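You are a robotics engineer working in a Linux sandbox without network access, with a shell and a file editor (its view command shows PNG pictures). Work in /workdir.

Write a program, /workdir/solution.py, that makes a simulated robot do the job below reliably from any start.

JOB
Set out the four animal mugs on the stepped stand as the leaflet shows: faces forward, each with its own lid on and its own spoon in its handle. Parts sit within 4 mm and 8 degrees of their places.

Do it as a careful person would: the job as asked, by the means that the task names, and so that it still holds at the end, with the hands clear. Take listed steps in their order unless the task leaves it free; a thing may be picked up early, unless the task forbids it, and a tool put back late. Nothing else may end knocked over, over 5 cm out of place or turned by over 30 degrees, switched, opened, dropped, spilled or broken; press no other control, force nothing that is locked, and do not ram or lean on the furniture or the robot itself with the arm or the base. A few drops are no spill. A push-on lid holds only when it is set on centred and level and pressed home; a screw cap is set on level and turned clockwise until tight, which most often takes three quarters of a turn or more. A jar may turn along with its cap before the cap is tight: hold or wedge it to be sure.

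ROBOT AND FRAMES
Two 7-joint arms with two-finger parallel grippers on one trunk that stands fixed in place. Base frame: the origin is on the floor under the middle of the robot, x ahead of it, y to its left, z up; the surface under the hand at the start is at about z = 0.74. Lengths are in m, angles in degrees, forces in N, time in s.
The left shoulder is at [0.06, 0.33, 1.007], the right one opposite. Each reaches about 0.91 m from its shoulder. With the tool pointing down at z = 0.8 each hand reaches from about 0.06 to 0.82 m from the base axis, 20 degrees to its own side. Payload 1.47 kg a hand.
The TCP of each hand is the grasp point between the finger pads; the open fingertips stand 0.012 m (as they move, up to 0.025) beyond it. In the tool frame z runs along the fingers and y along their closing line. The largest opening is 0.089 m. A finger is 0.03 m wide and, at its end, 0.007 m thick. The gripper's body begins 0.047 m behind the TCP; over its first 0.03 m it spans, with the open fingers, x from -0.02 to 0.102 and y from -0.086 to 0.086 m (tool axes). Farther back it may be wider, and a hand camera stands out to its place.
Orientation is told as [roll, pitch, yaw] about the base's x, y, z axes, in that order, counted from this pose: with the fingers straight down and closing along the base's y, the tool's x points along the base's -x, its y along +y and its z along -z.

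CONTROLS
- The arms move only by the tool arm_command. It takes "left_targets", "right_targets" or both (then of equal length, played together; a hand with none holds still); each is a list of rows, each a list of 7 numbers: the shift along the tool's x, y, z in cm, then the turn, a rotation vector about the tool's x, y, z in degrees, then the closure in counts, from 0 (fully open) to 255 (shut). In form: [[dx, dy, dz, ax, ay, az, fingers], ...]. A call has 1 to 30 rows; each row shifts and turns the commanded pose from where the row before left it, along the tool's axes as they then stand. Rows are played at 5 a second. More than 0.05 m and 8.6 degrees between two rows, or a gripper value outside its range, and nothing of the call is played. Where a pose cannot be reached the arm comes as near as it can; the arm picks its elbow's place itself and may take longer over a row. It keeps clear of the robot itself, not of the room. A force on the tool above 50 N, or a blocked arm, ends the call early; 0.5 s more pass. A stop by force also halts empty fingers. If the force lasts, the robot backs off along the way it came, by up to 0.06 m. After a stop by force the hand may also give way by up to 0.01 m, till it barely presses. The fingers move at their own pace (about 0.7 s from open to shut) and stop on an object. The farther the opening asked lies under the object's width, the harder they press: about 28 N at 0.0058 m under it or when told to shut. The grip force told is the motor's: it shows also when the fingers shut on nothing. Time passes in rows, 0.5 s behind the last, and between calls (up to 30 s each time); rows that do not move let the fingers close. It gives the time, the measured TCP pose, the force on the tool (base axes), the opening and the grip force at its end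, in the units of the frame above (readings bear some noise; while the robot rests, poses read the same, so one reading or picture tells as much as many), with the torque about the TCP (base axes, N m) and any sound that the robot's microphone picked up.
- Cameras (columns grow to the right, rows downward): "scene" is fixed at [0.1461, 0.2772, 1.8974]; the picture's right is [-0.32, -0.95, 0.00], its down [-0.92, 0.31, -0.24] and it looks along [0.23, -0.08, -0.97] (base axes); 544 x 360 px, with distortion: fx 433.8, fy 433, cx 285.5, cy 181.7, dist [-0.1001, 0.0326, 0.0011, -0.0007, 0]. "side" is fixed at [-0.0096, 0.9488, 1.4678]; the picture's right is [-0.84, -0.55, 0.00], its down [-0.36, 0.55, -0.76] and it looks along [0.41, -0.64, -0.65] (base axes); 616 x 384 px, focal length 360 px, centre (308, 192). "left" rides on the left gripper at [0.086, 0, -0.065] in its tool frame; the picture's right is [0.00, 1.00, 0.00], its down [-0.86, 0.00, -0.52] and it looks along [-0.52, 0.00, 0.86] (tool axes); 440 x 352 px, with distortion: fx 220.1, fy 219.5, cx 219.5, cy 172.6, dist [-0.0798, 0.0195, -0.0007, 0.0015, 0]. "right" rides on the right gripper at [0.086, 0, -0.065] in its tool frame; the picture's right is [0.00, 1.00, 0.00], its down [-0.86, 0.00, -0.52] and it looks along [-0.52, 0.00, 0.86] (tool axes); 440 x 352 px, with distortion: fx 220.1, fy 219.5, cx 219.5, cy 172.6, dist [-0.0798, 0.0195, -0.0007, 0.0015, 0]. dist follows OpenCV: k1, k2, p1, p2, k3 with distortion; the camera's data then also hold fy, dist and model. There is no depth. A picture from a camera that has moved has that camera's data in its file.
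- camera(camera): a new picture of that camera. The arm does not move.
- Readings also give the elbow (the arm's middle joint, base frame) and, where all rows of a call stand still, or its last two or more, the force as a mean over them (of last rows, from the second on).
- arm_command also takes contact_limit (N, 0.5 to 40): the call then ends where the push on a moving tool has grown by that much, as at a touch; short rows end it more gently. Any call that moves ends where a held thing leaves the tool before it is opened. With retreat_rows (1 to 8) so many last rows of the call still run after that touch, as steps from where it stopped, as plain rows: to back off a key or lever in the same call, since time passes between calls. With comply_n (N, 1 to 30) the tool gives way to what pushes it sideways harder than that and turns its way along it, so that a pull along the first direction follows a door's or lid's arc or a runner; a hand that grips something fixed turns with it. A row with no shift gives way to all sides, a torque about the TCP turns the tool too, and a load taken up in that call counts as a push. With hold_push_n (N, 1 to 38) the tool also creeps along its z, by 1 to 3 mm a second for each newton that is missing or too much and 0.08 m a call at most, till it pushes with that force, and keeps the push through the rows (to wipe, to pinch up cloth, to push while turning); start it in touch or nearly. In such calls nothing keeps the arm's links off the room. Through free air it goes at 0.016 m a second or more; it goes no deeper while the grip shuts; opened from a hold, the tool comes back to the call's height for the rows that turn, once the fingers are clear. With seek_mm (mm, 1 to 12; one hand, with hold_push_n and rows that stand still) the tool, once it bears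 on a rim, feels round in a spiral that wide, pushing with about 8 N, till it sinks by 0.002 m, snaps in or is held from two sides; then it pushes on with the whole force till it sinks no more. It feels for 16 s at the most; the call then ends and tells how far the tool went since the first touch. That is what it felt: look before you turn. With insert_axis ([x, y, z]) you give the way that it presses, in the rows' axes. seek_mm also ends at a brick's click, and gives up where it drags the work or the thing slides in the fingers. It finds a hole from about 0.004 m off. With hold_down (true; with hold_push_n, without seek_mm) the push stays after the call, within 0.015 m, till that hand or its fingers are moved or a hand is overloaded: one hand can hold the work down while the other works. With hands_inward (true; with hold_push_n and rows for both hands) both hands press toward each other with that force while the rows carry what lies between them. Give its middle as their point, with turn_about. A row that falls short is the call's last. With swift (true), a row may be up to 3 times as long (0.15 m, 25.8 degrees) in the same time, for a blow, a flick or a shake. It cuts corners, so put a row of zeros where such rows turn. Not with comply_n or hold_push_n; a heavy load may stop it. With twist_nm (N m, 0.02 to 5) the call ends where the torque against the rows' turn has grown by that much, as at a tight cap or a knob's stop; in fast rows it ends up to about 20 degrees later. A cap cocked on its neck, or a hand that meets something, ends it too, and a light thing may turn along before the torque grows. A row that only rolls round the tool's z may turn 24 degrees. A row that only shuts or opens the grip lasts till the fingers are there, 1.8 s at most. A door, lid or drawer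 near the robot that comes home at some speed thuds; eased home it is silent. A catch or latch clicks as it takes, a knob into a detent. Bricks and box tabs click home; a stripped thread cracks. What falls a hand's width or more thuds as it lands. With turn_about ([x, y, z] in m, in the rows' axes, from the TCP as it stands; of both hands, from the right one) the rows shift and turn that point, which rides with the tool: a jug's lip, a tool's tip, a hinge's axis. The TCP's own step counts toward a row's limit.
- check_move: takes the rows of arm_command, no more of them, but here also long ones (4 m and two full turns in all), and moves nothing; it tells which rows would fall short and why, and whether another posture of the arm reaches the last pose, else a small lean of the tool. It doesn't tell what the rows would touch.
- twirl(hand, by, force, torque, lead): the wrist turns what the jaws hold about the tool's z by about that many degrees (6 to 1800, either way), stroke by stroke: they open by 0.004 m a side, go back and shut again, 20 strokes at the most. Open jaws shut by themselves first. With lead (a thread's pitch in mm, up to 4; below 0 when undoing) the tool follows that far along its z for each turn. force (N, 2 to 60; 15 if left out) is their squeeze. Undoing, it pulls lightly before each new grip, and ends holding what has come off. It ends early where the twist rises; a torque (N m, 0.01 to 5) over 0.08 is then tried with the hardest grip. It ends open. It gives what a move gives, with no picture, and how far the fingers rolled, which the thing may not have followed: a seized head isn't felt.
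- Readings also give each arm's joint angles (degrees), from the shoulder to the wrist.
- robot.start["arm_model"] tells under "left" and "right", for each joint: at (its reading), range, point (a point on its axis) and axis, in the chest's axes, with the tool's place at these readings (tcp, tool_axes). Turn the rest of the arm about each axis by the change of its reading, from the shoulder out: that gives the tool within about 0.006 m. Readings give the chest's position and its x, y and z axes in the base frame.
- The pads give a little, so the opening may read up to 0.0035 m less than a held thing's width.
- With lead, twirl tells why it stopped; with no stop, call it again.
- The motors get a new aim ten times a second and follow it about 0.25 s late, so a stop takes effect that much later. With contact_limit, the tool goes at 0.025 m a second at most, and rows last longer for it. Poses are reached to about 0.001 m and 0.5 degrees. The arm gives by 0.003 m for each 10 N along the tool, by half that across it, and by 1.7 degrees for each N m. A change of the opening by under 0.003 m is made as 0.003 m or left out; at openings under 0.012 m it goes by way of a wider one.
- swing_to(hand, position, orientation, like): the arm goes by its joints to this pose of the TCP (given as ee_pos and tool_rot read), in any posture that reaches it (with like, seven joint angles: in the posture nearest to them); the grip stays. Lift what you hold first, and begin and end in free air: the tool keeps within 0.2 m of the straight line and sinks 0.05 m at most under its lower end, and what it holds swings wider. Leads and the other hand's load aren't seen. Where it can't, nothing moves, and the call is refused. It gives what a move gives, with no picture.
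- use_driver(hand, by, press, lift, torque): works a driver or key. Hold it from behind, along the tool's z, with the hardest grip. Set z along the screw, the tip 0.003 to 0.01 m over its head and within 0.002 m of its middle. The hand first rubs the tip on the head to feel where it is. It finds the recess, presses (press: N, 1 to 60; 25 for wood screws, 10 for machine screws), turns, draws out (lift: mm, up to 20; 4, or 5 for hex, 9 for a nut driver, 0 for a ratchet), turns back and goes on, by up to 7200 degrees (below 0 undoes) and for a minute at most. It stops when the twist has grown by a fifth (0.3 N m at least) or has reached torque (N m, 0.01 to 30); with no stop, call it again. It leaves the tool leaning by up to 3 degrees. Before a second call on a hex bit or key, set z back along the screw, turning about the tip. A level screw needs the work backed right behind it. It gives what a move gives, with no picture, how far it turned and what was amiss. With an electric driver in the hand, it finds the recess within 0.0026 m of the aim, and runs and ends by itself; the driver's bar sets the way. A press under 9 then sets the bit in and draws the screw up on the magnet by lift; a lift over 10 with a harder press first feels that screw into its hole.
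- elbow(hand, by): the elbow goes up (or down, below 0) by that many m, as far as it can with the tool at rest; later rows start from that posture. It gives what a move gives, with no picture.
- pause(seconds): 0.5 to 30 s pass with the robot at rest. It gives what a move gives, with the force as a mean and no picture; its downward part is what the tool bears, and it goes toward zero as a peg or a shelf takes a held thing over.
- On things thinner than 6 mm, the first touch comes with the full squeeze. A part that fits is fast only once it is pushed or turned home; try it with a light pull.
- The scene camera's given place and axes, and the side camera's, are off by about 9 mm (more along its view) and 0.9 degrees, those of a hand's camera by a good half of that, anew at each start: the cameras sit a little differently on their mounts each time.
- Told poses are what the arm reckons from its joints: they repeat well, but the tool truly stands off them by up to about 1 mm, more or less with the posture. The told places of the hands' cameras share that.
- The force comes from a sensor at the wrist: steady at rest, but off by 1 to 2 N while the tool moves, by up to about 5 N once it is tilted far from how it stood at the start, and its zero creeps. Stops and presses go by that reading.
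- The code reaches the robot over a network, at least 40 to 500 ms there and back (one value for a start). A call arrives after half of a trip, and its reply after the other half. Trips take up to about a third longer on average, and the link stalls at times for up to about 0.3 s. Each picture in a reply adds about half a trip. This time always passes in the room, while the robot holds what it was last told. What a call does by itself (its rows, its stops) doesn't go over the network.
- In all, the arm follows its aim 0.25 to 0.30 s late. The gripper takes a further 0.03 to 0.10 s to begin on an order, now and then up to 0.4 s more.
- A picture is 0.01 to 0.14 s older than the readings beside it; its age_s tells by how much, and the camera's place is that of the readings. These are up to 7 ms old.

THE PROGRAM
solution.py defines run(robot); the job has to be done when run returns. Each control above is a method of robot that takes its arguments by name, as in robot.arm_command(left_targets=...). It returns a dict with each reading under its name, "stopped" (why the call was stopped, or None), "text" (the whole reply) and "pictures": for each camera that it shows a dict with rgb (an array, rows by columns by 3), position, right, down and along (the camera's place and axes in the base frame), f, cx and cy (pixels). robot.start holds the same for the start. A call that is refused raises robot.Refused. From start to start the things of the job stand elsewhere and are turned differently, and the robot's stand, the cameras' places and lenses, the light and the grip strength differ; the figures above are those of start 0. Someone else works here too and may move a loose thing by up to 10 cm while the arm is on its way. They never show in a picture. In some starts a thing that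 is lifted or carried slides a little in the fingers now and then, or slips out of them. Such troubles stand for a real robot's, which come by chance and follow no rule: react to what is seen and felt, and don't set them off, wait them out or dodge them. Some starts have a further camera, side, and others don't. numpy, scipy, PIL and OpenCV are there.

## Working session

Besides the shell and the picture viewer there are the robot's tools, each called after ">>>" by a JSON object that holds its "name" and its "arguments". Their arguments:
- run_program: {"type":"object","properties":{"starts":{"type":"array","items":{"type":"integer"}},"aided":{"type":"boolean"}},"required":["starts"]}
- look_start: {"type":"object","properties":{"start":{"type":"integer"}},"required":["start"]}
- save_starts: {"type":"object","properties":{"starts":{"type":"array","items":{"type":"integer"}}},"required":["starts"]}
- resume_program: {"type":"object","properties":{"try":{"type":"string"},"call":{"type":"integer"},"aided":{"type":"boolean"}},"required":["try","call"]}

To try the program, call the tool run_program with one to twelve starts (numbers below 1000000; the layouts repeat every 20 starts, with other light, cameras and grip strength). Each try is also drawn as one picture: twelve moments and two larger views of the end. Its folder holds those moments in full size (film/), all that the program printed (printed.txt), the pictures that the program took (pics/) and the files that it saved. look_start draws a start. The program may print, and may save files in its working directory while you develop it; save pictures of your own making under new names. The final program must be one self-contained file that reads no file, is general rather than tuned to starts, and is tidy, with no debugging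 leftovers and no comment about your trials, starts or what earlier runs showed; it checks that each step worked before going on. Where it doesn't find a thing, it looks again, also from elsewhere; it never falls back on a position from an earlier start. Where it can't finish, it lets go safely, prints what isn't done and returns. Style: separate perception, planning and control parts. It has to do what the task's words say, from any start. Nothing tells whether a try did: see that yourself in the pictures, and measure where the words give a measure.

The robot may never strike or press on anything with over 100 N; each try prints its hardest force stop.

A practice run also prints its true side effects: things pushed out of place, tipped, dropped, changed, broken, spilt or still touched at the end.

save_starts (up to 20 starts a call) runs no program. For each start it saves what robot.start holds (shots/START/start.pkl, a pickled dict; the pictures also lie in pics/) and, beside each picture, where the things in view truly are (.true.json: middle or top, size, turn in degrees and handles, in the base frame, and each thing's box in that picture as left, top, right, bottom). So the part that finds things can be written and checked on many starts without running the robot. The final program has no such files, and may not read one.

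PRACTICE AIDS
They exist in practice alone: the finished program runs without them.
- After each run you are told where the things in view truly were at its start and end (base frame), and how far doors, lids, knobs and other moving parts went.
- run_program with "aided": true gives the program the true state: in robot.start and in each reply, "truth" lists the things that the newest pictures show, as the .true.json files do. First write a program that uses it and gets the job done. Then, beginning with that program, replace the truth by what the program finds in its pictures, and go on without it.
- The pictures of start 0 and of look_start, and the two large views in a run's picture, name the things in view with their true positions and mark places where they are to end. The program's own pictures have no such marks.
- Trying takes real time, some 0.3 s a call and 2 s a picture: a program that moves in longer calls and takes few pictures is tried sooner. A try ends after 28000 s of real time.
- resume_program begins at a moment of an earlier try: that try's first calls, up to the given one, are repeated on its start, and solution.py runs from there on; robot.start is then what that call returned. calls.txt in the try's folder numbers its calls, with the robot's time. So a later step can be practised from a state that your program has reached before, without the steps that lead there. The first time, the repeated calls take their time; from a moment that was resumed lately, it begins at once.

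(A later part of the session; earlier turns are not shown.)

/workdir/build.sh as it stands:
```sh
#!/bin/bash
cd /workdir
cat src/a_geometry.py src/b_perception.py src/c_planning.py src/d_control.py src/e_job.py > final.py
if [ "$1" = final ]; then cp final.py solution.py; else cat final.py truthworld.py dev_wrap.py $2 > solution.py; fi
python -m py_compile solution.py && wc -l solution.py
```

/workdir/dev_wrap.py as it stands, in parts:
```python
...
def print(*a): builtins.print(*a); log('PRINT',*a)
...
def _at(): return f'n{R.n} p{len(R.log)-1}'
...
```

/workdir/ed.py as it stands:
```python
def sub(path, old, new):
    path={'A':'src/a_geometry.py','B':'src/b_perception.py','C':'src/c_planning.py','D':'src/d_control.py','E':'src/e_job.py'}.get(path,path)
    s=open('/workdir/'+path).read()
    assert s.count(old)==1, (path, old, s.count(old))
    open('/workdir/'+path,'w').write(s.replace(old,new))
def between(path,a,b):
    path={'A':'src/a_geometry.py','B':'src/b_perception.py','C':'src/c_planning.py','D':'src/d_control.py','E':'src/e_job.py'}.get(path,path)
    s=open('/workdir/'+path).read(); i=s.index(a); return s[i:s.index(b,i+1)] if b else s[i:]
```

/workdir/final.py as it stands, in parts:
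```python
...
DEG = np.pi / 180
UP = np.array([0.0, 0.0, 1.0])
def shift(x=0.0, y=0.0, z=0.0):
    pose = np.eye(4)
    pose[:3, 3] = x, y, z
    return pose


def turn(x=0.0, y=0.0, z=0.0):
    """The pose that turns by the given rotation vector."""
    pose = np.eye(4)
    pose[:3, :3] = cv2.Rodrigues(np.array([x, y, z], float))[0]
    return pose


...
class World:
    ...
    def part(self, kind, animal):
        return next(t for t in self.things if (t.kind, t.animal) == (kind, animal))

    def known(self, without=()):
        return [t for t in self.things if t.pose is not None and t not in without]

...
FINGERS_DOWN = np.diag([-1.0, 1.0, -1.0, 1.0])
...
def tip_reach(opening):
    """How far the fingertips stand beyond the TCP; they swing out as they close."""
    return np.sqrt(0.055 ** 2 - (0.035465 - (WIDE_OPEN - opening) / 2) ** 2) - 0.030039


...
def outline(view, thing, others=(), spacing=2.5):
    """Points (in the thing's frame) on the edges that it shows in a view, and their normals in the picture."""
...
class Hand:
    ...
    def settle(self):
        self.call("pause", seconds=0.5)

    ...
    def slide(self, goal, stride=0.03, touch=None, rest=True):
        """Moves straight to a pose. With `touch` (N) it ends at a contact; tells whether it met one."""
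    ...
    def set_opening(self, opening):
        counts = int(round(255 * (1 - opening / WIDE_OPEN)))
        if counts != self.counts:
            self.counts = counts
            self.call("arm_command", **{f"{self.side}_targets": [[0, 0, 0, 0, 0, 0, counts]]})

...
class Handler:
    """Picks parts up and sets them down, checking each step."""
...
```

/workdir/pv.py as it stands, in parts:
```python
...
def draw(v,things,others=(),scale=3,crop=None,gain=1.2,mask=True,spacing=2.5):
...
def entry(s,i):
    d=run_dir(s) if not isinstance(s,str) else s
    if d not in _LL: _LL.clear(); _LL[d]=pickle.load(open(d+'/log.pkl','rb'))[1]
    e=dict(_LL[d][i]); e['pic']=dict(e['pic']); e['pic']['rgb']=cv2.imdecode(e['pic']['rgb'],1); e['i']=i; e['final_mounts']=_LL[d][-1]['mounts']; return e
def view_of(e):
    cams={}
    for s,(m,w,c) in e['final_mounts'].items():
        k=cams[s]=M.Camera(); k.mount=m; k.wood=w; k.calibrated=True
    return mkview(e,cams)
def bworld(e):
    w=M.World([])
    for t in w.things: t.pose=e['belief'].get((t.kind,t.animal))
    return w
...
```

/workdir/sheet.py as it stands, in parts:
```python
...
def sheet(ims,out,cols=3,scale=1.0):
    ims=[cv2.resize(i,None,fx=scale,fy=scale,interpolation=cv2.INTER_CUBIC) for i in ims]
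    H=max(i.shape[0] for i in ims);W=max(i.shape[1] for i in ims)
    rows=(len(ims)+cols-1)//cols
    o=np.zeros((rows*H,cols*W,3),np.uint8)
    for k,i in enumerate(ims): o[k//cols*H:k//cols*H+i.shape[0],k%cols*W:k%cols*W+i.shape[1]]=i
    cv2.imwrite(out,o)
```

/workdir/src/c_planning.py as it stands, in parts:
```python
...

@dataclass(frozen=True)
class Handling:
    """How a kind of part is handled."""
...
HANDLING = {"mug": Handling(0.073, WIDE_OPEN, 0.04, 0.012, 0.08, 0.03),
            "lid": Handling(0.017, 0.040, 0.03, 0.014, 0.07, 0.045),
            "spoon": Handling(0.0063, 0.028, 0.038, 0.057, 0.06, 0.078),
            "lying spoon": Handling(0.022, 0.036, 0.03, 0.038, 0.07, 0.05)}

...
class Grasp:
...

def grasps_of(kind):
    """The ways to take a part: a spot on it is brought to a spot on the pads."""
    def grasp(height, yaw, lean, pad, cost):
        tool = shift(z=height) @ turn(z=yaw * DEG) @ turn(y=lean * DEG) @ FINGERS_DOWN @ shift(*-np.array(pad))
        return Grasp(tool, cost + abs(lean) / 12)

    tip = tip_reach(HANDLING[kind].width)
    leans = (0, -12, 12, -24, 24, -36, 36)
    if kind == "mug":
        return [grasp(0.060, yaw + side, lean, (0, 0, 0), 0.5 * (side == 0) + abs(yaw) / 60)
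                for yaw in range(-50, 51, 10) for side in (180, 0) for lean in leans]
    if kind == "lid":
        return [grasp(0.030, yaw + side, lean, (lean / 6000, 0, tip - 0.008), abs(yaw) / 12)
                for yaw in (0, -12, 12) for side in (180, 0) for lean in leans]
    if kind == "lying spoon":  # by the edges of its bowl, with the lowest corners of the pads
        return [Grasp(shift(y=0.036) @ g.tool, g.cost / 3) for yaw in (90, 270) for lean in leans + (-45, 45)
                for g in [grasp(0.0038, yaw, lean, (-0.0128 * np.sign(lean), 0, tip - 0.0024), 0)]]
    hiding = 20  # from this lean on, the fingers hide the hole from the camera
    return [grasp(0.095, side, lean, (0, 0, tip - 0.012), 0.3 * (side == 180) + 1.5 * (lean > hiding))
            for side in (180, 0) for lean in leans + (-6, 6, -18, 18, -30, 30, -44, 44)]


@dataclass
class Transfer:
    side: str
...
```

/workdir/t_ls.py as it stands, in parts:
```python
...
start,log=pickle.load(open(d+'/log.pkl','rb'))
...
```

View /workdir/v/a.png

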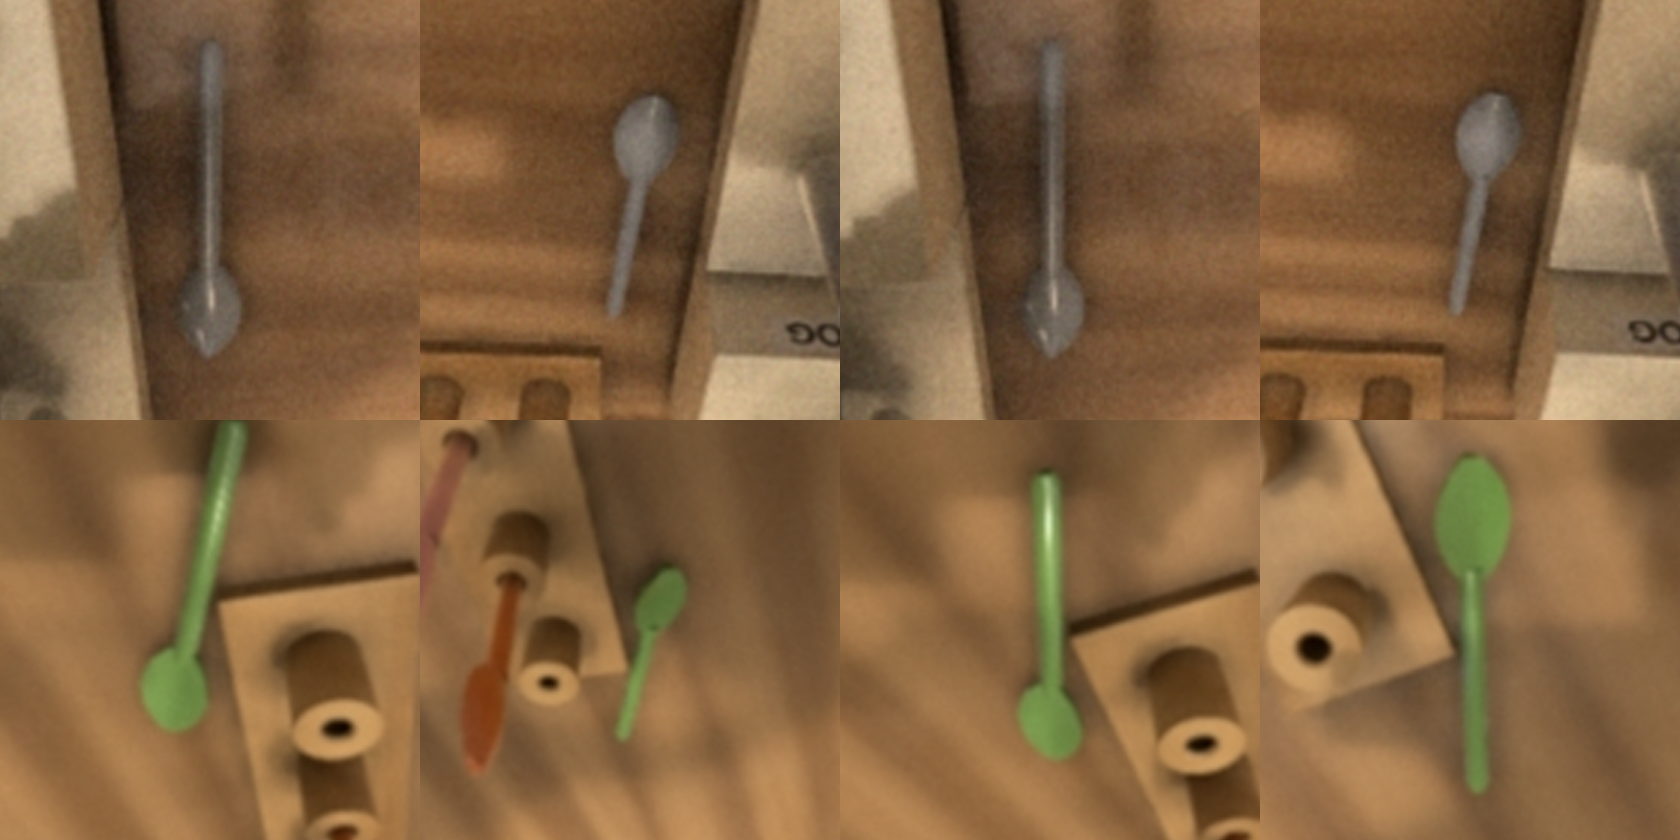

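```bash
cd /workdir && python - <<'EOF'
from ed import *
s=open('src/c_planning.py').read()
a=s.index('def grasps_of(kind):'); b=s.index('@dataclass\nclass Transfer')
new='''def grasps_of(kind):
    """The ways to take a part: a spot on it is brought to a spot on the pads. The angles are in degrees."""
    def grasp(spot, yaw, lean, pad, cost):
        tool = shift(*spot) @ turn(z=yaw * DEG) @ turn(y=lean * DEG) @ FINGERS_DOWN @ shift(*-np.array(pad))
        return Grasp(tool, cost + abs(lean) / 12)

    tip = tip_reach(HANDLING[kind].width)
    leans = (0, -12, 12, -24, 24, -36, 36)
    if kind == "mug":
        return [grasp(0.060 * UP, yaw + side, lean, (0, 0, 0), 0.5 * (side == 0) + abs(yaw) / 60)
                for yaw in range(-50, 51, 10) for side in (180, 0) for lean in leans]
    if kind == "lid":
        return [grasp(0.030 * UP, yaw + side, lean, (lean / 6000, 0, tip - 0.008), abs(yaw) / 12)
                for yaw in (0, -12, 12) for side in (180, 0) for lean in leans]
    if kind == "spoon":
        hiding = 20  # from this lean on, the fingers hide the hole from the camera
        return [grasp(0.095 * UP, side, lean, (0, 0, tip - 0.012), 0.3 * (side == 180) + 1.5 * (lean > hiding))
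                for side in (180, 0) for lean in leans + (-6, 6, -18, 18, -30, 30, -44, 44)]
    # A lying spoon is taken by its stem. To stand it up, the hand leans, and grips with the pads' lowest corners.
    return [grasp((0, y, 0.0033), 90 * side, lean * side, (-0.0135 * side * (lean > 0), 0, tip - 0.0018), -lean / 12)
            for side in (1, -1) for y, lean in ((0, 0), (-0.02, 0), (-0.04, 0), (0.01, 24), (0.01, 36), (0.01, 45))]


'''
open('src/c_planning.py','w').write(s[:a]+new+s[b:])
sub('C','Handling(0.022, 0.036, 0.03, 0.038, 0.07, 0.05)','Handling(0.0063, 0.031, 0.055, 0.038, 0.08, 0.05)')
EOF
export OMP_NUM_THREADS=1 OPENBLAS_NUM_THREADS=1; sed -i 's/0\.022/0.0063/g; s/(\.022)/(.0063)/; s/0\.036/0.031/' t_ls.py; python t_ls.py runs/020_start212 109 koala; python t_ls.py runs/020_start213 99 frog | head -5
cat > dev_drop.py <<'EOF'

# dev test: spoons are let fall once on their way, so that the recovery of a lying spoon is exercised
_dropped=set(); _sd=Handler.set_down
def _sd2(self,hand,part,goal):
    if part.kind=='spoon' and part not in _dropped and part.animal in ('frog','koala','fox'):
        _dropped.add(part)
        way={'frog':(-0.07,0),'koala':(-0.11,0.03),'fox':(-0.04,-0.02)}[part.animal]
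        with contextlib.suppress(Setback):
            hand.slide(shift(z=0.01)@hand.aim)
            hand.slide(shift(*way)@hand.aim)
        log('DROP',part,_at())
        hand.set_opening(0.05); hand.settle(); hand.settle(); hand.set_opening(0)
    return _sd(self,hand,part,goal)
Handler.set_down=_sd2
EOF
./build.sh dev dev_drop.py
```

```text
24 [0.4 0.  0.7]
left pick [inf inf inf inf inf inf inf inf inf inf inf inf]
left place [inf inf inf inf 0.  0.  0.5 inf inf 0.  0.  0. ]
right pick [inf inf inf inf inf inf inf inf inf inf inf inf]
right place [inf inf inf inf 0.  0.  inf inf inf 0.1 0.  0. ]
[[ 0.1 -1.  -0.   0.4]
 [ 1.   0.1  0.   0. ]
 [ 0.  -0.   1.   0.7]
 [ 0.   0.   0.   1. ]]
[ 0.   0.  26.2] [ 0.  0. -1.] low 1.5 1.6 gap -9.1 [np.True_, np.True_] pad [0.  0.  1.5]
[  0.  -20.   26.2] [ 0.  0. -1.] low 1.5 1.6 gap -9.1 [np.True_, np.True_] pad [  0.  -20.    1.5]
[  0.  -40.   26.2] [ 0.  0. -1.] low 1.5 1.6 gap -8.3 [np.True_, np.True_] pad [  0.  -40.    1.5]
[-0.   7.  29.7] [-0.  -0.4 -0.9] low 1.0 1.1 gap -1.2 [np.True_, np.True_] pad [-0.  -3.1  7.1]
[ 0.  12.5 29.7] [-0.  -0.6 -0.8] low 1.0 1.0 gap -4.7 [np.False_, np.True_] pad [-0.  -2.   9.8]
[ 0.  16.6 29. ] [-0.  -0.7 -0.7] low 1.0 1.0 gap -6.2 [np.False_, np.True_] pad [-0.  -0.8 11.6]
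[ 0.   0.  26.2] [ 0.  0. -1.] low 1.5 1.6 gap -9.1 [np.True_, np.True_] pad [0.  0.  1.5]
[  0.  -20.   26.2] [ 0.  0. -1.] low 1.5 1.6 gap -9.1 [np.True_, np.True_] pad [  0.  -20.    1.5]
[  0.  -40.   26.2] [ 0.  0. -1.] low 1.5 1.6 gap -8.3 [np.True_, np.True_] pad [  0.  -40.    1.5]
[ 0.   7.  29.7] [ 0.  -0.4 -0.9] low 1.0 1.1 gap -1.2 [np.True_, np.True_] pad [ 0.  -3.1  7.1]
[-0.  12.5 29.7] [ 0.  -0.6 -0.8] low 1.0 1.0 gap -4.7 [np.False_, np.True_] pad [ 0.  -2.   9.8]
[-0.  16.6 29. ] [ 0.  -0.7 -0.7] low -9.9 -9.9 gap -6.2 [np.False_, np.True_] pad [ 0.  -0.8 11.6]
12 [ 0.6 -0.2  0.7]
left pick [inf inf inf inf inf inf inf inf inf inf inf inf]
left place [inf inf inf inf  0.  0. inf inf inf  1.  0.  0.]
right pick [inf inf 1.6 inf inf inf inf inf 1.6 inf inf inf]
right place [inf inf inf inf 0.  0.  0.1 inf inf 0.  0.  0. ]
1996 solution.py
```

>>> {"name": "run_program", "arguments": {"starts": [212,213], "aided": true}}

```text
start 212: the program ran to its end; ended at 1636 s after 1101 calls; force stops 0; side effects: none; picture: runs/021_start212/film.png
truly, at the start (base frame, m): stepped mug stand middle [0.383, 0.203, 0.773], turned -91.0 degrees; bunny mug middle [0.402, 0.49, 0.776], turned -4.0 degrees; bunny lid middle [0.579, 0.117, 0.762], turned 85.0 degrees; pink china spoon middle [0.489, -0.064, 0.803], turned -90.0 degrees; frog mug middle [0.441, 0.669, 0.776], turned -127.0 degrees; frog lid middle [0.26, -0.142, 0.758], turned 80.0 degrees; green china spoon middle [0.489, -0.168, 0.803], turned -90.0 degrees; fox mug middle [0.565, 0.481, 0.776], turned 13.0 degrees; fox lid middle [0.375, -0.151, 0.758], turned -130.0 degrees; orange china spoon middle [0.489, -0.116, 0.803], turned -90.0 degrees; koala mug middle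 [0.25, 0.695, 0.776], turned 78.0 degrees; koala lid middle [0.371, -0.026, 0.758], turned -79.0 degrees; grey china spoon middle [0.489, -0.012, 0.803], turned -90.0 degrees; spoon block middle [0.49, -0.09, 0.758], turned -90.0 degrees; mug display leaflet middle [0.761, 0.272, 0.873], turned -85.0 degrees
truly, at the end (base frame, m): stepped mug stand middle [0.383, 0.203, 0.773], turned -91.0 degrees; bunny mug middle [0.447, 0.278, 0.838], turned -91.0 degrees; bunny lid middle [0.447, 0.295, 0.889], turned -92.0 degrees; pink china spoon middle [0.445, 0.231, 0.877], turned -91.0 degrees; frog mug middle [0.442, 0.123, 0.838], turned -91.0 degrees; frog lid middle [0.443, 0.14, 0.885], turned -92.0 degrees; green china spoon middle [0.441, 0.077, 0.877], turned 89.0 degrees; fox mug middle [0.33, 0.278, 0.8], turned -92.0 degrees; fox lid middle [0.331, 0.294, 0.847], turned -92.0 degrees; orange china spoon middle [0.328, 0.231, 0.839], turned 89.0 degrees; koala mug middle [0.328, 0.125, 0.8], turned -91.0 degrees; koala lid middle [0.328, 0.143, 0.847], turned -91.0 degrees; grey china spoon middle [0.435, 0.028, 0.743], turned -83.0 degrees; red glass pane middle [0.355, -0.645, 0.794], turned -90.0 degrees; red glass pane middle [0.355, -0.725, 0.794], turned -90.0 degrees; red glass pane middle [0.355, -0.805, 0.794], turned -90.0 degrees
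Not in place: the koala spoon (no way to bring the koala lying spoon to its place)

start 213: the program ran to its end; ended at 3150 s after 1745 calls; force stops 0; side effects: none; picture: runs/021_start213/film.png
truly, at the start (base frame, m): stepped mug stand middle [0.461, 0.162, 0.773], turned 5.0 degrees; bunny mug middle [0.382, 0.485, 0.776], turned -103.0 degrees; bunny lid middle [0.432, -0.278, 0.762], turned -4.0 degrees; pink china spoon middle [0.57, -0.121, 0.803], turned -97.0 degrees; frog mug middle [0.533, 0.581, 0.776], turned 126.0 degrees; frog lid middle [0.317, -0.037, 0.758], turned -89.0 degrees; green china spoon middle [0.557, -0.224, 0.803], turned -97.0 degrees; fox mug middle [0.532, 0.421, 0.776], turned 88.0 degrees; fox lid middle [0.38, -0.165, 0.758], turned -86.0 degrees; orange china spoon middle [0.564, -0.173, 0.803], turned -97.0 degrees; koala mug middle [0.385, 0.662, 0.776], turned 132.0 degrees; koala lid middle [0.449, -0.058, 0.758], turned 108.0 degrees; grey china spoon middle [0.576, -0.069, 0.803], turned -97.0 degrees; spoon block middle [0.568, -0.147, 0.758], turned -97.0 degrees
truly, at the end (base frame, m): stepped mug stand middle [0.461, 0.162, 0.773], turned 5.0 degrees; bunny mug middle [0.379, 0.216, 0.838], turned 5.0 degrees; bunny lid middle [0.36, 0.215, 0.889], turned 5.0 degrees; pink china spoon middle [0.426, 0.221, 0.877], turned 5.0 degrees; frog mug middle [0.534, 0.229, 0.838], turned 5.0 degrees; frog lid middle [0.518, 0.227, 0.885], turned 4.0 degrees; green china spoon middle [0.546, -0.205, 0.752], turned 96.0 degrees; fox mug middle [0.388, 0.1, 0.8], turned 5.0 degrees; fox lid middle [0.371, 0.1, 0.847], turned 4.0 degrees; orange china spoon middle [0.585, -0.187, 0.753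], turned 95.0 degrees; koala mug middle [0.543, 0.114, 0.8], turned 5.0 degrees; koala lid middle [0.526, 0.113, 0.847], turned 5.0 degrees; grey china spoon middle [0.617, -0.028, 0.761], turned 141.0 degrees; red glass pane middle [0.405, -0.695, 0.794], turned -90.0 degrees; teal glass pane middle [0.505, -0.695, 0.794], turned -90.0 degrees
Not in place: the frog spoon (no way to bring the frog lying spoon to its place)
Not in place: the koala spoon (the fingers did not come around the koala lying spoon)
Not in place: the fox spoon (no way to bring the fox lying spoon to its place)
```

```bash
cd /workdir && for r in runs/021_start212 runs/021_start213; do echo == $r; awk '/DROP/{f=1} f' $r/dev.txt | grep -v ' review' | grep -v 'find_missing\|measure block ok\|bunny\|shows .* ok' | cut -c1-170 | awk '{k=$0; sub(/n[0-9]+ p[0-9]+/,"",k); if(!(k in s)){s[k]=1; print}}' | sed 's/  */ /g' | head -60; done
```

```text
== runs/021_start212
DROP frog spoon n334 p74
 SETBACK move n345 p74: the frog spoon is not where it was
 n354 p76 shows frog spoon FAIL m-0.01 g0.03 err[-19. 133. 8. 14.] TILT90
 n354 p76 choose frog lying spoon [0.43, 0.42, 0.4] m0.50
 n354 p76 FIND_AGAIN frog spoon NOT FOUND
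 n361 p78 measure frog lying spoon ok m0.56 d[-1.8 1.1 -2.8] dc[ 0.7 -0.9 -0.5] yaw76/-104.0 tilt90
frog lying spoon left grasp[ -0. -24. -90.] cost1.8 t 556.3
 n377 p81 measure frog lying spoon ok m0.59 d[ 0.1 0.5 -0.4] dc[ 0.2 -0.7 -0.5] yaw76/-104.0 tilt90
 n380 p82 measure frog lying spoon ok m0.57 d[-0.2 1.5 0.1] dc[-1.3 -0.5 -0.5] yaw76/-104.0 tilt90
 n387 p83 held frog lying spoon m0.46 d[ 0.7 -0.3 -1.3 0.2 -0.2 -0.2] togoal dc[2.1 0.1 1.1] yaw-61/122.0 tilt0
 n391 p84 held frog lying spoon m0.47 d[ 0.5 0.1 0. -0.1 -0.2 -0.4] togoal dc[1.7 0.4 1.8] yaw-61/121.0 tilt1
 n400 p85 placed frog lying spoon
frog spoon left grasp[ 0. 0. 180.] cost1.6 t 605.7
 n417 p89 held frog spoon m0.33 d[-0. 0.8 1.4 0.5 0. -0. ] togoal[-0.3 0.8 79.8 0.5 0. 0. ] err[ -1.5 -0. 0.8 -179.9]
 n417 p89 measure frog mug ok m0.46 d[ 0. 0.2 -0. ] err[ 0.3 0.7 -0. 0.1]
 n421 p90 held frog spoon m0.06 d[ 0. 0. 0. -0. -0. 0.] togoal[ 0.1 -0.7 1.4 0.1 0.2 0. ] err[ -1. -0.2 1.4 -179.9]
 n428 p91 placed frog spoon togoal[ 0. 0. -0. -0.]
koala spoon left grasp[0. 0. 0.] cost0.6 t 692.4
DROP koala spoon n474 p100
 SETBACK move n485 p100: the koala spoon is not where it was
 n494 p102 shows koala spoon FAIL m-0.11 g0.01 err[45.3 47.6 13. -6.1] TILT90
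 n494 p102 choose koala lying spoon [1.06, 0.73, 0.69] m0.57
 n494 p102 FIND_AGAIN koala spoon NOT FOUND
 n500 p104 measure koala lying spoon ok m0.62 d[-0.7 0.3 -0.9] dc[ 2.3 -0.2 0.5] yaw-83/-83.0 tilt90
 SETBACK move n511 p106: no way to bring the koala lying spoon to its place
 n520 p108 BELIES koala mug FAIL m0.12 err[ 0.7 0.1 0. -0.1]
 SETBACK study n520 p108: the koala mug is not where it was
 n528 p110 FIND_AGAIN koala mug d[ 0. -0. 0. 0. 0. 0.] err[ 0.7 0.1 0. -0.1]
 n535 p112 BELIES koala mug FAIL m0.13 err[ 0.7 0.1 0. -0.1]
fox spoon left grasp[0. 0. 0.] cost0.6 t 858.3
DROP fox spoon n588 p125
 SETBACK move n600 p125: the fox spoon is not where it was
 n609 p127 shows fox spoon FAIL m0.03 g0.03 err[-24.5 100.9 8. 0.1] TILT90
 n609 p127 choose fox lying spoon [0.37, 0.34, 0.33] none
 n612 p128 choose fox lying spoon [0.29, 0.25, 0.24] none
 n615 p129 choose fox lying spoon [0.24, 0.21, 0.19] none
 n656 p139 choose fox lying spoon [0.63, 0.35, 0.34] m0.49
 n656 p139 FIND_AGAIN fox spoon NOT FOUND
 n663 p141 measure fox lying spoon ok m0.57 d[ 1.8 -0.6 -0.2] dc[-0.2 -0.5 -0.5] yaw91/-89.0 tilt90
fox lying spoon left grasp[ 0. 0. -90.] cost1.7 t 1008.1
 n675 p144 measure fox lying spoon ok m0.59 d[0.5 0.4 0.4] dc[-0.6 -0.1 -0.5] yaw91/-89.0 tilt90
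 n678 p145 measure fox lying spoon ok m0.60 d[-0.3 0.9 -0.5] dc[-1.5 -0.4 -0.5] yaw91/-89.0 tilt90
 n686 p146 held fox lying spoon m0.46 d[ 1.7 -0.4 -0.8 -0.4 -0.6 0.3] togoal dc[ 1.6 -0.3 1. ] yaw-60/119.0 tilt1
 n690 p147 held fox lying spoon m0.47 d[-0. -0.4 -0.5 0.1 -0.2 -0.2] togoal dc[2.1 0.7 0.8] yaw-59/120.0 tilt1
 n700 p148 placed fox lying spoon
fox spoon left grasp[ 0. 0. 180.] cost1.4 t 1060.1
 n718 p152 held fox spoon m0.46 d[-0. 2.4 -0.3 0.8 0. 0. ] togoal[ 0.6 2.6 77.8 0.9 -0.2 -0.1] err[ -2.8 -1.1 0.8 -179.5] TILT4
 n718 p152 measure fox mug ok m0.53 d[ 0. 0.2 -0. ] err[-0.1 0.8 0. -0.4]
 n722 p153 held fox spoon m0.16 d[ 0. -0.7 -0.1 -0.2 -0. -0. ] togoal[-0.1 -1. 12.3 -0.2 0.4 -0.1] err[ -2.6 -0.8 0.3 -179.5] TILT3
 n725 p154 held fox spoon m0.46 d[-0. 0.9 -0.5 0.1 0. -0. ] togoal[ 0.8 1.8 77.3 0.7 -0.1 0. ] err[ -3.1 -1.7 -0.7 -179.4] TILT3
 n725 p154 measure fox mug ok m0.54 d[ 0. -0.6 -0. ] err[ 0.9 -0.1 0. 0.6]
 n729 p155 held fox spoon m0.41 d[-0. 0.3 0.1 0.2 0. 0. ] togoal[-3.1 0.4 44.6 0.5 0.2 0. ] err[ -3.4 -2. -0.4 -179.4] TILT3
 n732 p156 held fox spoon m0.45 d[-0. -0.4 0.9 -0.2 0. 0. ] togoal[ 0.5 2.3 77.8 0.6 0.1 0. ] err[ -3. -1.7 0.8 -179.4] TILT3
 n732 p156 measure fox mug ok m0.54 d[-0. -0.6 -0. ] err[1.9 0.3 0. 0.6]
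 n736 p157 held fox spoon m0.50 d[-0. 0.2 0.1 0. 0. 0. ] togoal[ 2.7 -0.1 47.8 -0.1 0.1 0. ] err[ -3.1 -1.3 0.8 -179.4] TILT3
 n739 p158 held fox spoon m0.45 d[ 0. -0.4 -0.1 -0.2 0. -0. ] togoal[ 0.4 2.4 78.4 0.5 0.1 0. ] err[ -2.9 -1.3 0.4 -179.4] TILT3
 n739 p158 measure fox mug ok m0.52 d[-0. -0.5 -0. ] err[ 1.9 -0.4 0. 1.6]
 n743 p159 held fox spoon m0.44 d[-0. 0.4 -0.1 0.2 0. -0. ] togoal[-5.4 0.7 47.3 0.1 -0.1 -0.1] err[ -2.9 -1.7 0.3 -179.5] TILT3
 n746 p160 held fox spoon m0.45 d[-0. -0.6 0.2 -0.4 0. -0. ] togoal[ 0. 3.2 78.3 0.4 0.1 0. ] err[ -3.5 -1.7 1.3 -179.4] TILT3
 n746 p160 measure fox mug ok m0.50 d[-0. 0.2 -0. ] err[ 1.9 -0.2 0. 1.6]
== runs/021_start213
DROP frog spoon n313 p70
 SETBACK move n325 p70: the frog spoon is not where it was
 n334 p72 shows frog spoon FAIL m0.00 g0.50 err[-22.3 -9.9 1. 165.7] TILT90
 n334 p72 choose frog lying spoon [0.4, 0.31, 0.31] m0.31
 n334 p72 FIND_AGAIN frog spoon NOT FOUND
 n341 p74 measure frog lying spoon ok m0.30 d[ 3.6 -2.8 -11.1] dc[-77.7 367.8 53.5] yaw-93/99.0 tilt90
frog lying spoon left grasp[ 0. 0. -90.] cost6.2 RELAY t 612.1
 n361 p77 measure frog lying spoon ok m0.28 d[ 2. -2.8 3.1] dc[-80.6 366. 53.5] yaw-90/99.0 tilt90
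 n364 p78 measure frog lying spoon FAIL m0.24 d[ 0. 0. -0.] dc[-80.6 366. 53.5] yaw-90/99.0 tilt90
 SETBACK move n366 p78: the frog lying spoon is not where it was
 n375 p80 measure frog lying spoon ok m0.32 d[ 1.5 -8. -0.8] dc[-88.6 364.5 53.5] yaw-91/99.0 tilt90
 n375 p80 FIND_AGAIN frog lying spoon d[ 1.5 -8. -0. -0. -0. -0.8] dc[-88.6 364.5 53.5] yaw-91/99.0 tilt90
 n382 p82 measure frog lying spoon ok m0.27 d[-1.7 -3.9 -1.1] dc[-92.5 366.2 53.5] yaw-92/99.0 tilt90
frog lying spoon right grasp[ 0. 0. -90.] cost2.2 t 689.6
 n399 p85 measure frog lying spoon FAIL m0.24 d[ 0. 0. -0.] dc[-92.5 366.2 53.5] yaw-92/99.0 tilt90
 n409 p87 measure frog lying spoon ok m0.34 d[ 0.8 -7. -2.2] dc[-99.6 365.7 53.5] yaw-94/99.0 tilt90
 n409 p87 FIND_AGAIN frog lying spoon d[ 0.8 -7. -0. -0. 0. -2.2] dc[-99.6 365.7 53.5] yaw-94/99.0 tilt90
 n417 p89 measure frog lying spoon ok m0.30 d[-0.9 -6.4 9.1] dc[-105.9 367.1 53.5] yaw-85/99.0 tilt90
 SETBACK move n427 p91: no way to bring the frog lying spoon to its place
 n435 p93 measure frog lying spoon ok m0.26 d[ 0.9 -3.2 -9.4] dc[-109. 365.9 53.5] yaw-95/99.0 tilt90
 n453 p97 measure frog lying spoon ok m0.29 d[ 0.2 -6. 8.9] dc[-115. 366.2 53.5] yaw-86/99.0 tilt90
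koala spoon right grasp[ 0. -12. 0.] cost1.5 t 884.4
DROP koala spoon n508 p108
 SETBACK move n519 p108: the koala spoon is not where it was
 n528 p110 shows koala spoon FAIL m0.06 g0.01 err[-81.5 26.5 13. 49.2] TILT90
 n528 p110 choose koala lying spoon [0.75, 0.74, 0.74] m0.36
 n528 p110 FIND_AGAIN koala spoon NOT FOUND
 n536 p112 measure koala lying spoon ok m0.33 d[-0.7 2.1 -0.8] dc[-1.2 2.2 0.5] yaw35/-145.0 tilt90
koala lying spoon right grasp[ -0. -24. -90.] cost1.8 t 960.9
 n549 p115 measure koala lying spoon ok m0.32 d[ 0.2 -1. 2.5] dc[-0.5 1.5 0.5] yaw38/-145.0 tilt90
 n552 p116 measure koala lying spoon FAIL m0.19 d[-0. -0. -0.] dc[-0.5 1.5 0.5] yaw38/-145.0 tilt90
 SETBACK move n554 p116: the koala lying spoon is not where it was
 n563 p118 measure koala lying spoon ok m0.38 d[0. 5.3 5.3] dc[-3.7 5.7 0.5] yaw43/-145.0 tilt90
 n563 p118 FIND_AGAIN koala lying spoon d[ 0. 5.3 0. -0. 0. 5.3] dc[-3.7 5.7 0.5] yaw43/-145.0 tilt90
 n570 p120 measure koala lying spoon ok m0.35 d[-0.7 -4.4 -7.1] dc[-1.1 2. 0.5] yaw36/-145.0 tilt90
koala lying spoon right grasp[ -0. -24. -90.] cost2.3 t 1020.1
 n583 p123 measure koala lying spoon ok m0.32 d[ 0.6 -2.5 0.9] dc[0.8 0.3 0.5] yaw37/-145.0 tilt90
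 n586 p124 measure koala lying spoon FAIL m0.19 d[0. 0. 0.] dc[0.8 0.3 0.5] yaw37/-145.0 tilt90
 n597 p126 measure koala lying spoon ok m0.40 d[-0.2 6.6 5.8] dc[-3.3 5.4 0.5] yaw43/-145.0 tilt90
 n597 p126 FIND_AGAIN koala lying spoon d[-0.2 6.6 0. -0. 0. 5.8] dc[-3.3 5.4 0.5] yaw43/-145.0 tilt90
 n604 p128 measure koala lying spoon ok m0.34 d[-0.7 -4.1 -6. ] dc[-1.1 2. 0.5] yaw37/-145.0 tilt90
koala lying spoon right grasp[ -0. -24. -90.] cost3.8 t 1079.2
 n617 p131 measure koala lying spoon ok m0.33 d[ 0.2 -1. 1.2] dc[-0.3 1.3 0.5] yaw38/-145.0 tilt90
 n620 p132 measure koala lying spoon FAIL m0.18 d[0. 0. 0.] dc[-0.3 1.3 0.5] yaw38/-145.0 tilt90
 n631 p134 measure koala lying spoon ok m0.38 d[-0.1 6. 5.4] dc[-4.1 6. 0.5] yaw43/-145.0 tilt90
 n631 p134 FIND_AGAIN koala lying spoon d[-0.1 6. 0. -0. 0. 5.4] dc[-4.1 6. 0.5] yaw43/-145.0 tilt90
 n638 p136 measure koala lying spoon ok m0.36 d[-0.5 -4.8 -7.7] dc[-1.2 2.1 0.5] yaw36/-145.0 tilt90
koala lying spoon right grasp[ -0. -24. -90.] cost6.3 t 1137.8
 n651 p139 measure koala lying spoon ok m0.33 d[-0. -1.4 1.9] dc[-0.4 1. 0.5] yaw37/-145.0 tilt90
 n654 p140 measure koala lying spoon FAIL m0.20 d[ 0. 0. -0.] dc[-0.4 1. 0.5] yaw37/-145.0 tilt90
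 n665 p142 measure koala lying spoon ok m0.40 d[0.4 5.5 5.3] dc[-3.5 5.6 0.5] yaw43/-145.0 tilt90
 n665 p142 FIND_AGAIN koala lying spoon d[ 0.4 5.5 0. -0. 0. 5.3] dc[-3.5 5.6 0.5] yaw43/-145.0 tilt90
 n672 p144 measure koala lying spoon ok m0.35 d[-0.7 -4.2 -6.4] dc[-1.1 2. 0.5] yaw36/-145.0 tilt90
koala lying spoon right grasp[ -0. -24. -90.] cost9.8 t 1196.7
 n685 p147 measure koala lying spoon ok m0.31 d[ 0.6 -2.7 0.5] dc[1. 0.2 0.5] yaw37/-145.0 tilt90
 n688 p148 measure koala lying spoon FAIL m0.19 d[-0. -0. -0.] dc[1. 0.2 0.5] yaw37/-145.0 tilt90
 n699 p150 measure koala lying spoon ok m0.40 d[-0.4 7.2 6. ] dc[-3.7 5.7 0.5] yaw43/-145.0 tilt90
 n699 p150 FIND_AGAIN koala lying spoon d[-0.4 7.2 0. -0. 0. 6. ] dc[-3.7 5.7 0.5] yaw43/-145.0 tilt90
fox spoon right grasp[0. 0. 0.] cost1.0 t 1242.2
DROP fox spoon n714 p153
```

```bash
cd /workdir && grep -h BELIES runs/02*/dev.txt | sed 's/  */ /g' | cut -c1-120; cat > t_x.py <<'EOF'
from pv import *
ims=[]
e=entry('runs/021_start212',108); v=view_of(e); w=bworld(e); p=w.part('mug','koala')
ims.append(draw(v,[p],w.known(),scale=2)); print(len(M.outline(v,p,w.known())[0]))
e=entry('runs/021_start213',74); v=view_of(e); w=bworld(e); p=w.part('lying spoon','frog')
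ims.append(draw(v,[p],w.known(),scale=2))
sheet(ims,'v/a.png',2)
EOF
export OMP_NUM_THREADS=1 OPENBLAS_NUM_THREADS=1; python t_x.py; cat t_nb.py
```

```text
 n374 p83 BELIES block FAIL m0.06 err[15.2 0.5 -0. 0.3]
 n520 p108 BELIES koala mug FAIL m0.12 err[ 0.7 0.1 0. -0.1]
 n535 p112 BELIES koala mug FAIL m0.13 err[ 0.7 0.1 0. -0.1]
 n550 p116 BELIES koala mug FAIL m0.13 err[ 0.7 0.1 0. -0.1]
 n565 p120 BELIES koala mug FAIL m0.12 err[ 0.7 0.1 0. -0.1]
 n985 p210 BELIES koala mug FAIL m0.12 err[ 0.7 0.1 0. -0.1]
 n1008 p216 BELIES koala mug FAIL m0.11 err[ 0.7 0.1 0. -0.1]
 n1023 p220 BELIES koala mug FAIL m0.10 err[ 0.7 0.1 0. -0.1]
 n1038 p224 BELIES koala mug FAIL m0.08 err[ 0.7 0.1 0. -0.1]
 n1053 p228 BELIES koala mug FAIL m0.12 err[ 0.7 0.1 0. -0.1]
 n1068 p232 BELIES koala mug FAIL m0.14 err[ 0.7 0.1 0. -0.1]
 n1083 p236 BELIES koala mug FAIL m0.11 err[ 0.7 0.1 0. -0.1]
63
from pv import *
import pv
rng=np.random.default_rng(0); rows=[]
for d in sorted(sum([glob.glob('runs/'+p+'*') for p in sys.argv[2:]],[])):
    entry(d,0); L=pv._LL[d]; prev=None
    for i,e0 in enumerate(L):
        tag=e0['tag']; first=tag!=prev; prev=tag
        if not (tag.endswith('reach_for') and first or re.search(r':study_(lid|spoon)$',tag)): continue
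        e=entry(d,i); w=bworld(e); tw=tworld(e); part=tagpart(w,e); v=view_of(e); P=M.Perception(w)
        for t,tt in zip(w.things,tw.things):
            if t is part or t.kind not in('mug','lid','block') or t.pose is None or tt.pose is None: continue
            dist=np.linalg.norm((t.pose-part.pose)[:2,3])
            if dist>.25 or np.linalg.norm((t.pose-tt.pose)[:3,3])>.01: continue
            n=len(M.outline(v,t,w.known())[0])
            if n<30: rows.append((('mug','lid','block').index(t.kind),n,0,0,dist,sn(d),i,0)); continue
            m=P.match([v],t,0.003); keep=t.pose; a=rng.uniform(0,6.28); r=rng.uniform(.05,.1)
            t.pose=M.shift(r*np.cos(a),r*np.sin(a))@keep; n2=len(M.outline(v,t,w.known())[0]); m2=P.match([v],t,0.003) if n2>60 else np.nan; t.pose=keep
            rows.append((('mug','lid','block').index(t.kind),n,m,m2,dist,sn(d),i,keep[2,3]>.745))
np.save(sys.argv[1],np.array(rows))
```

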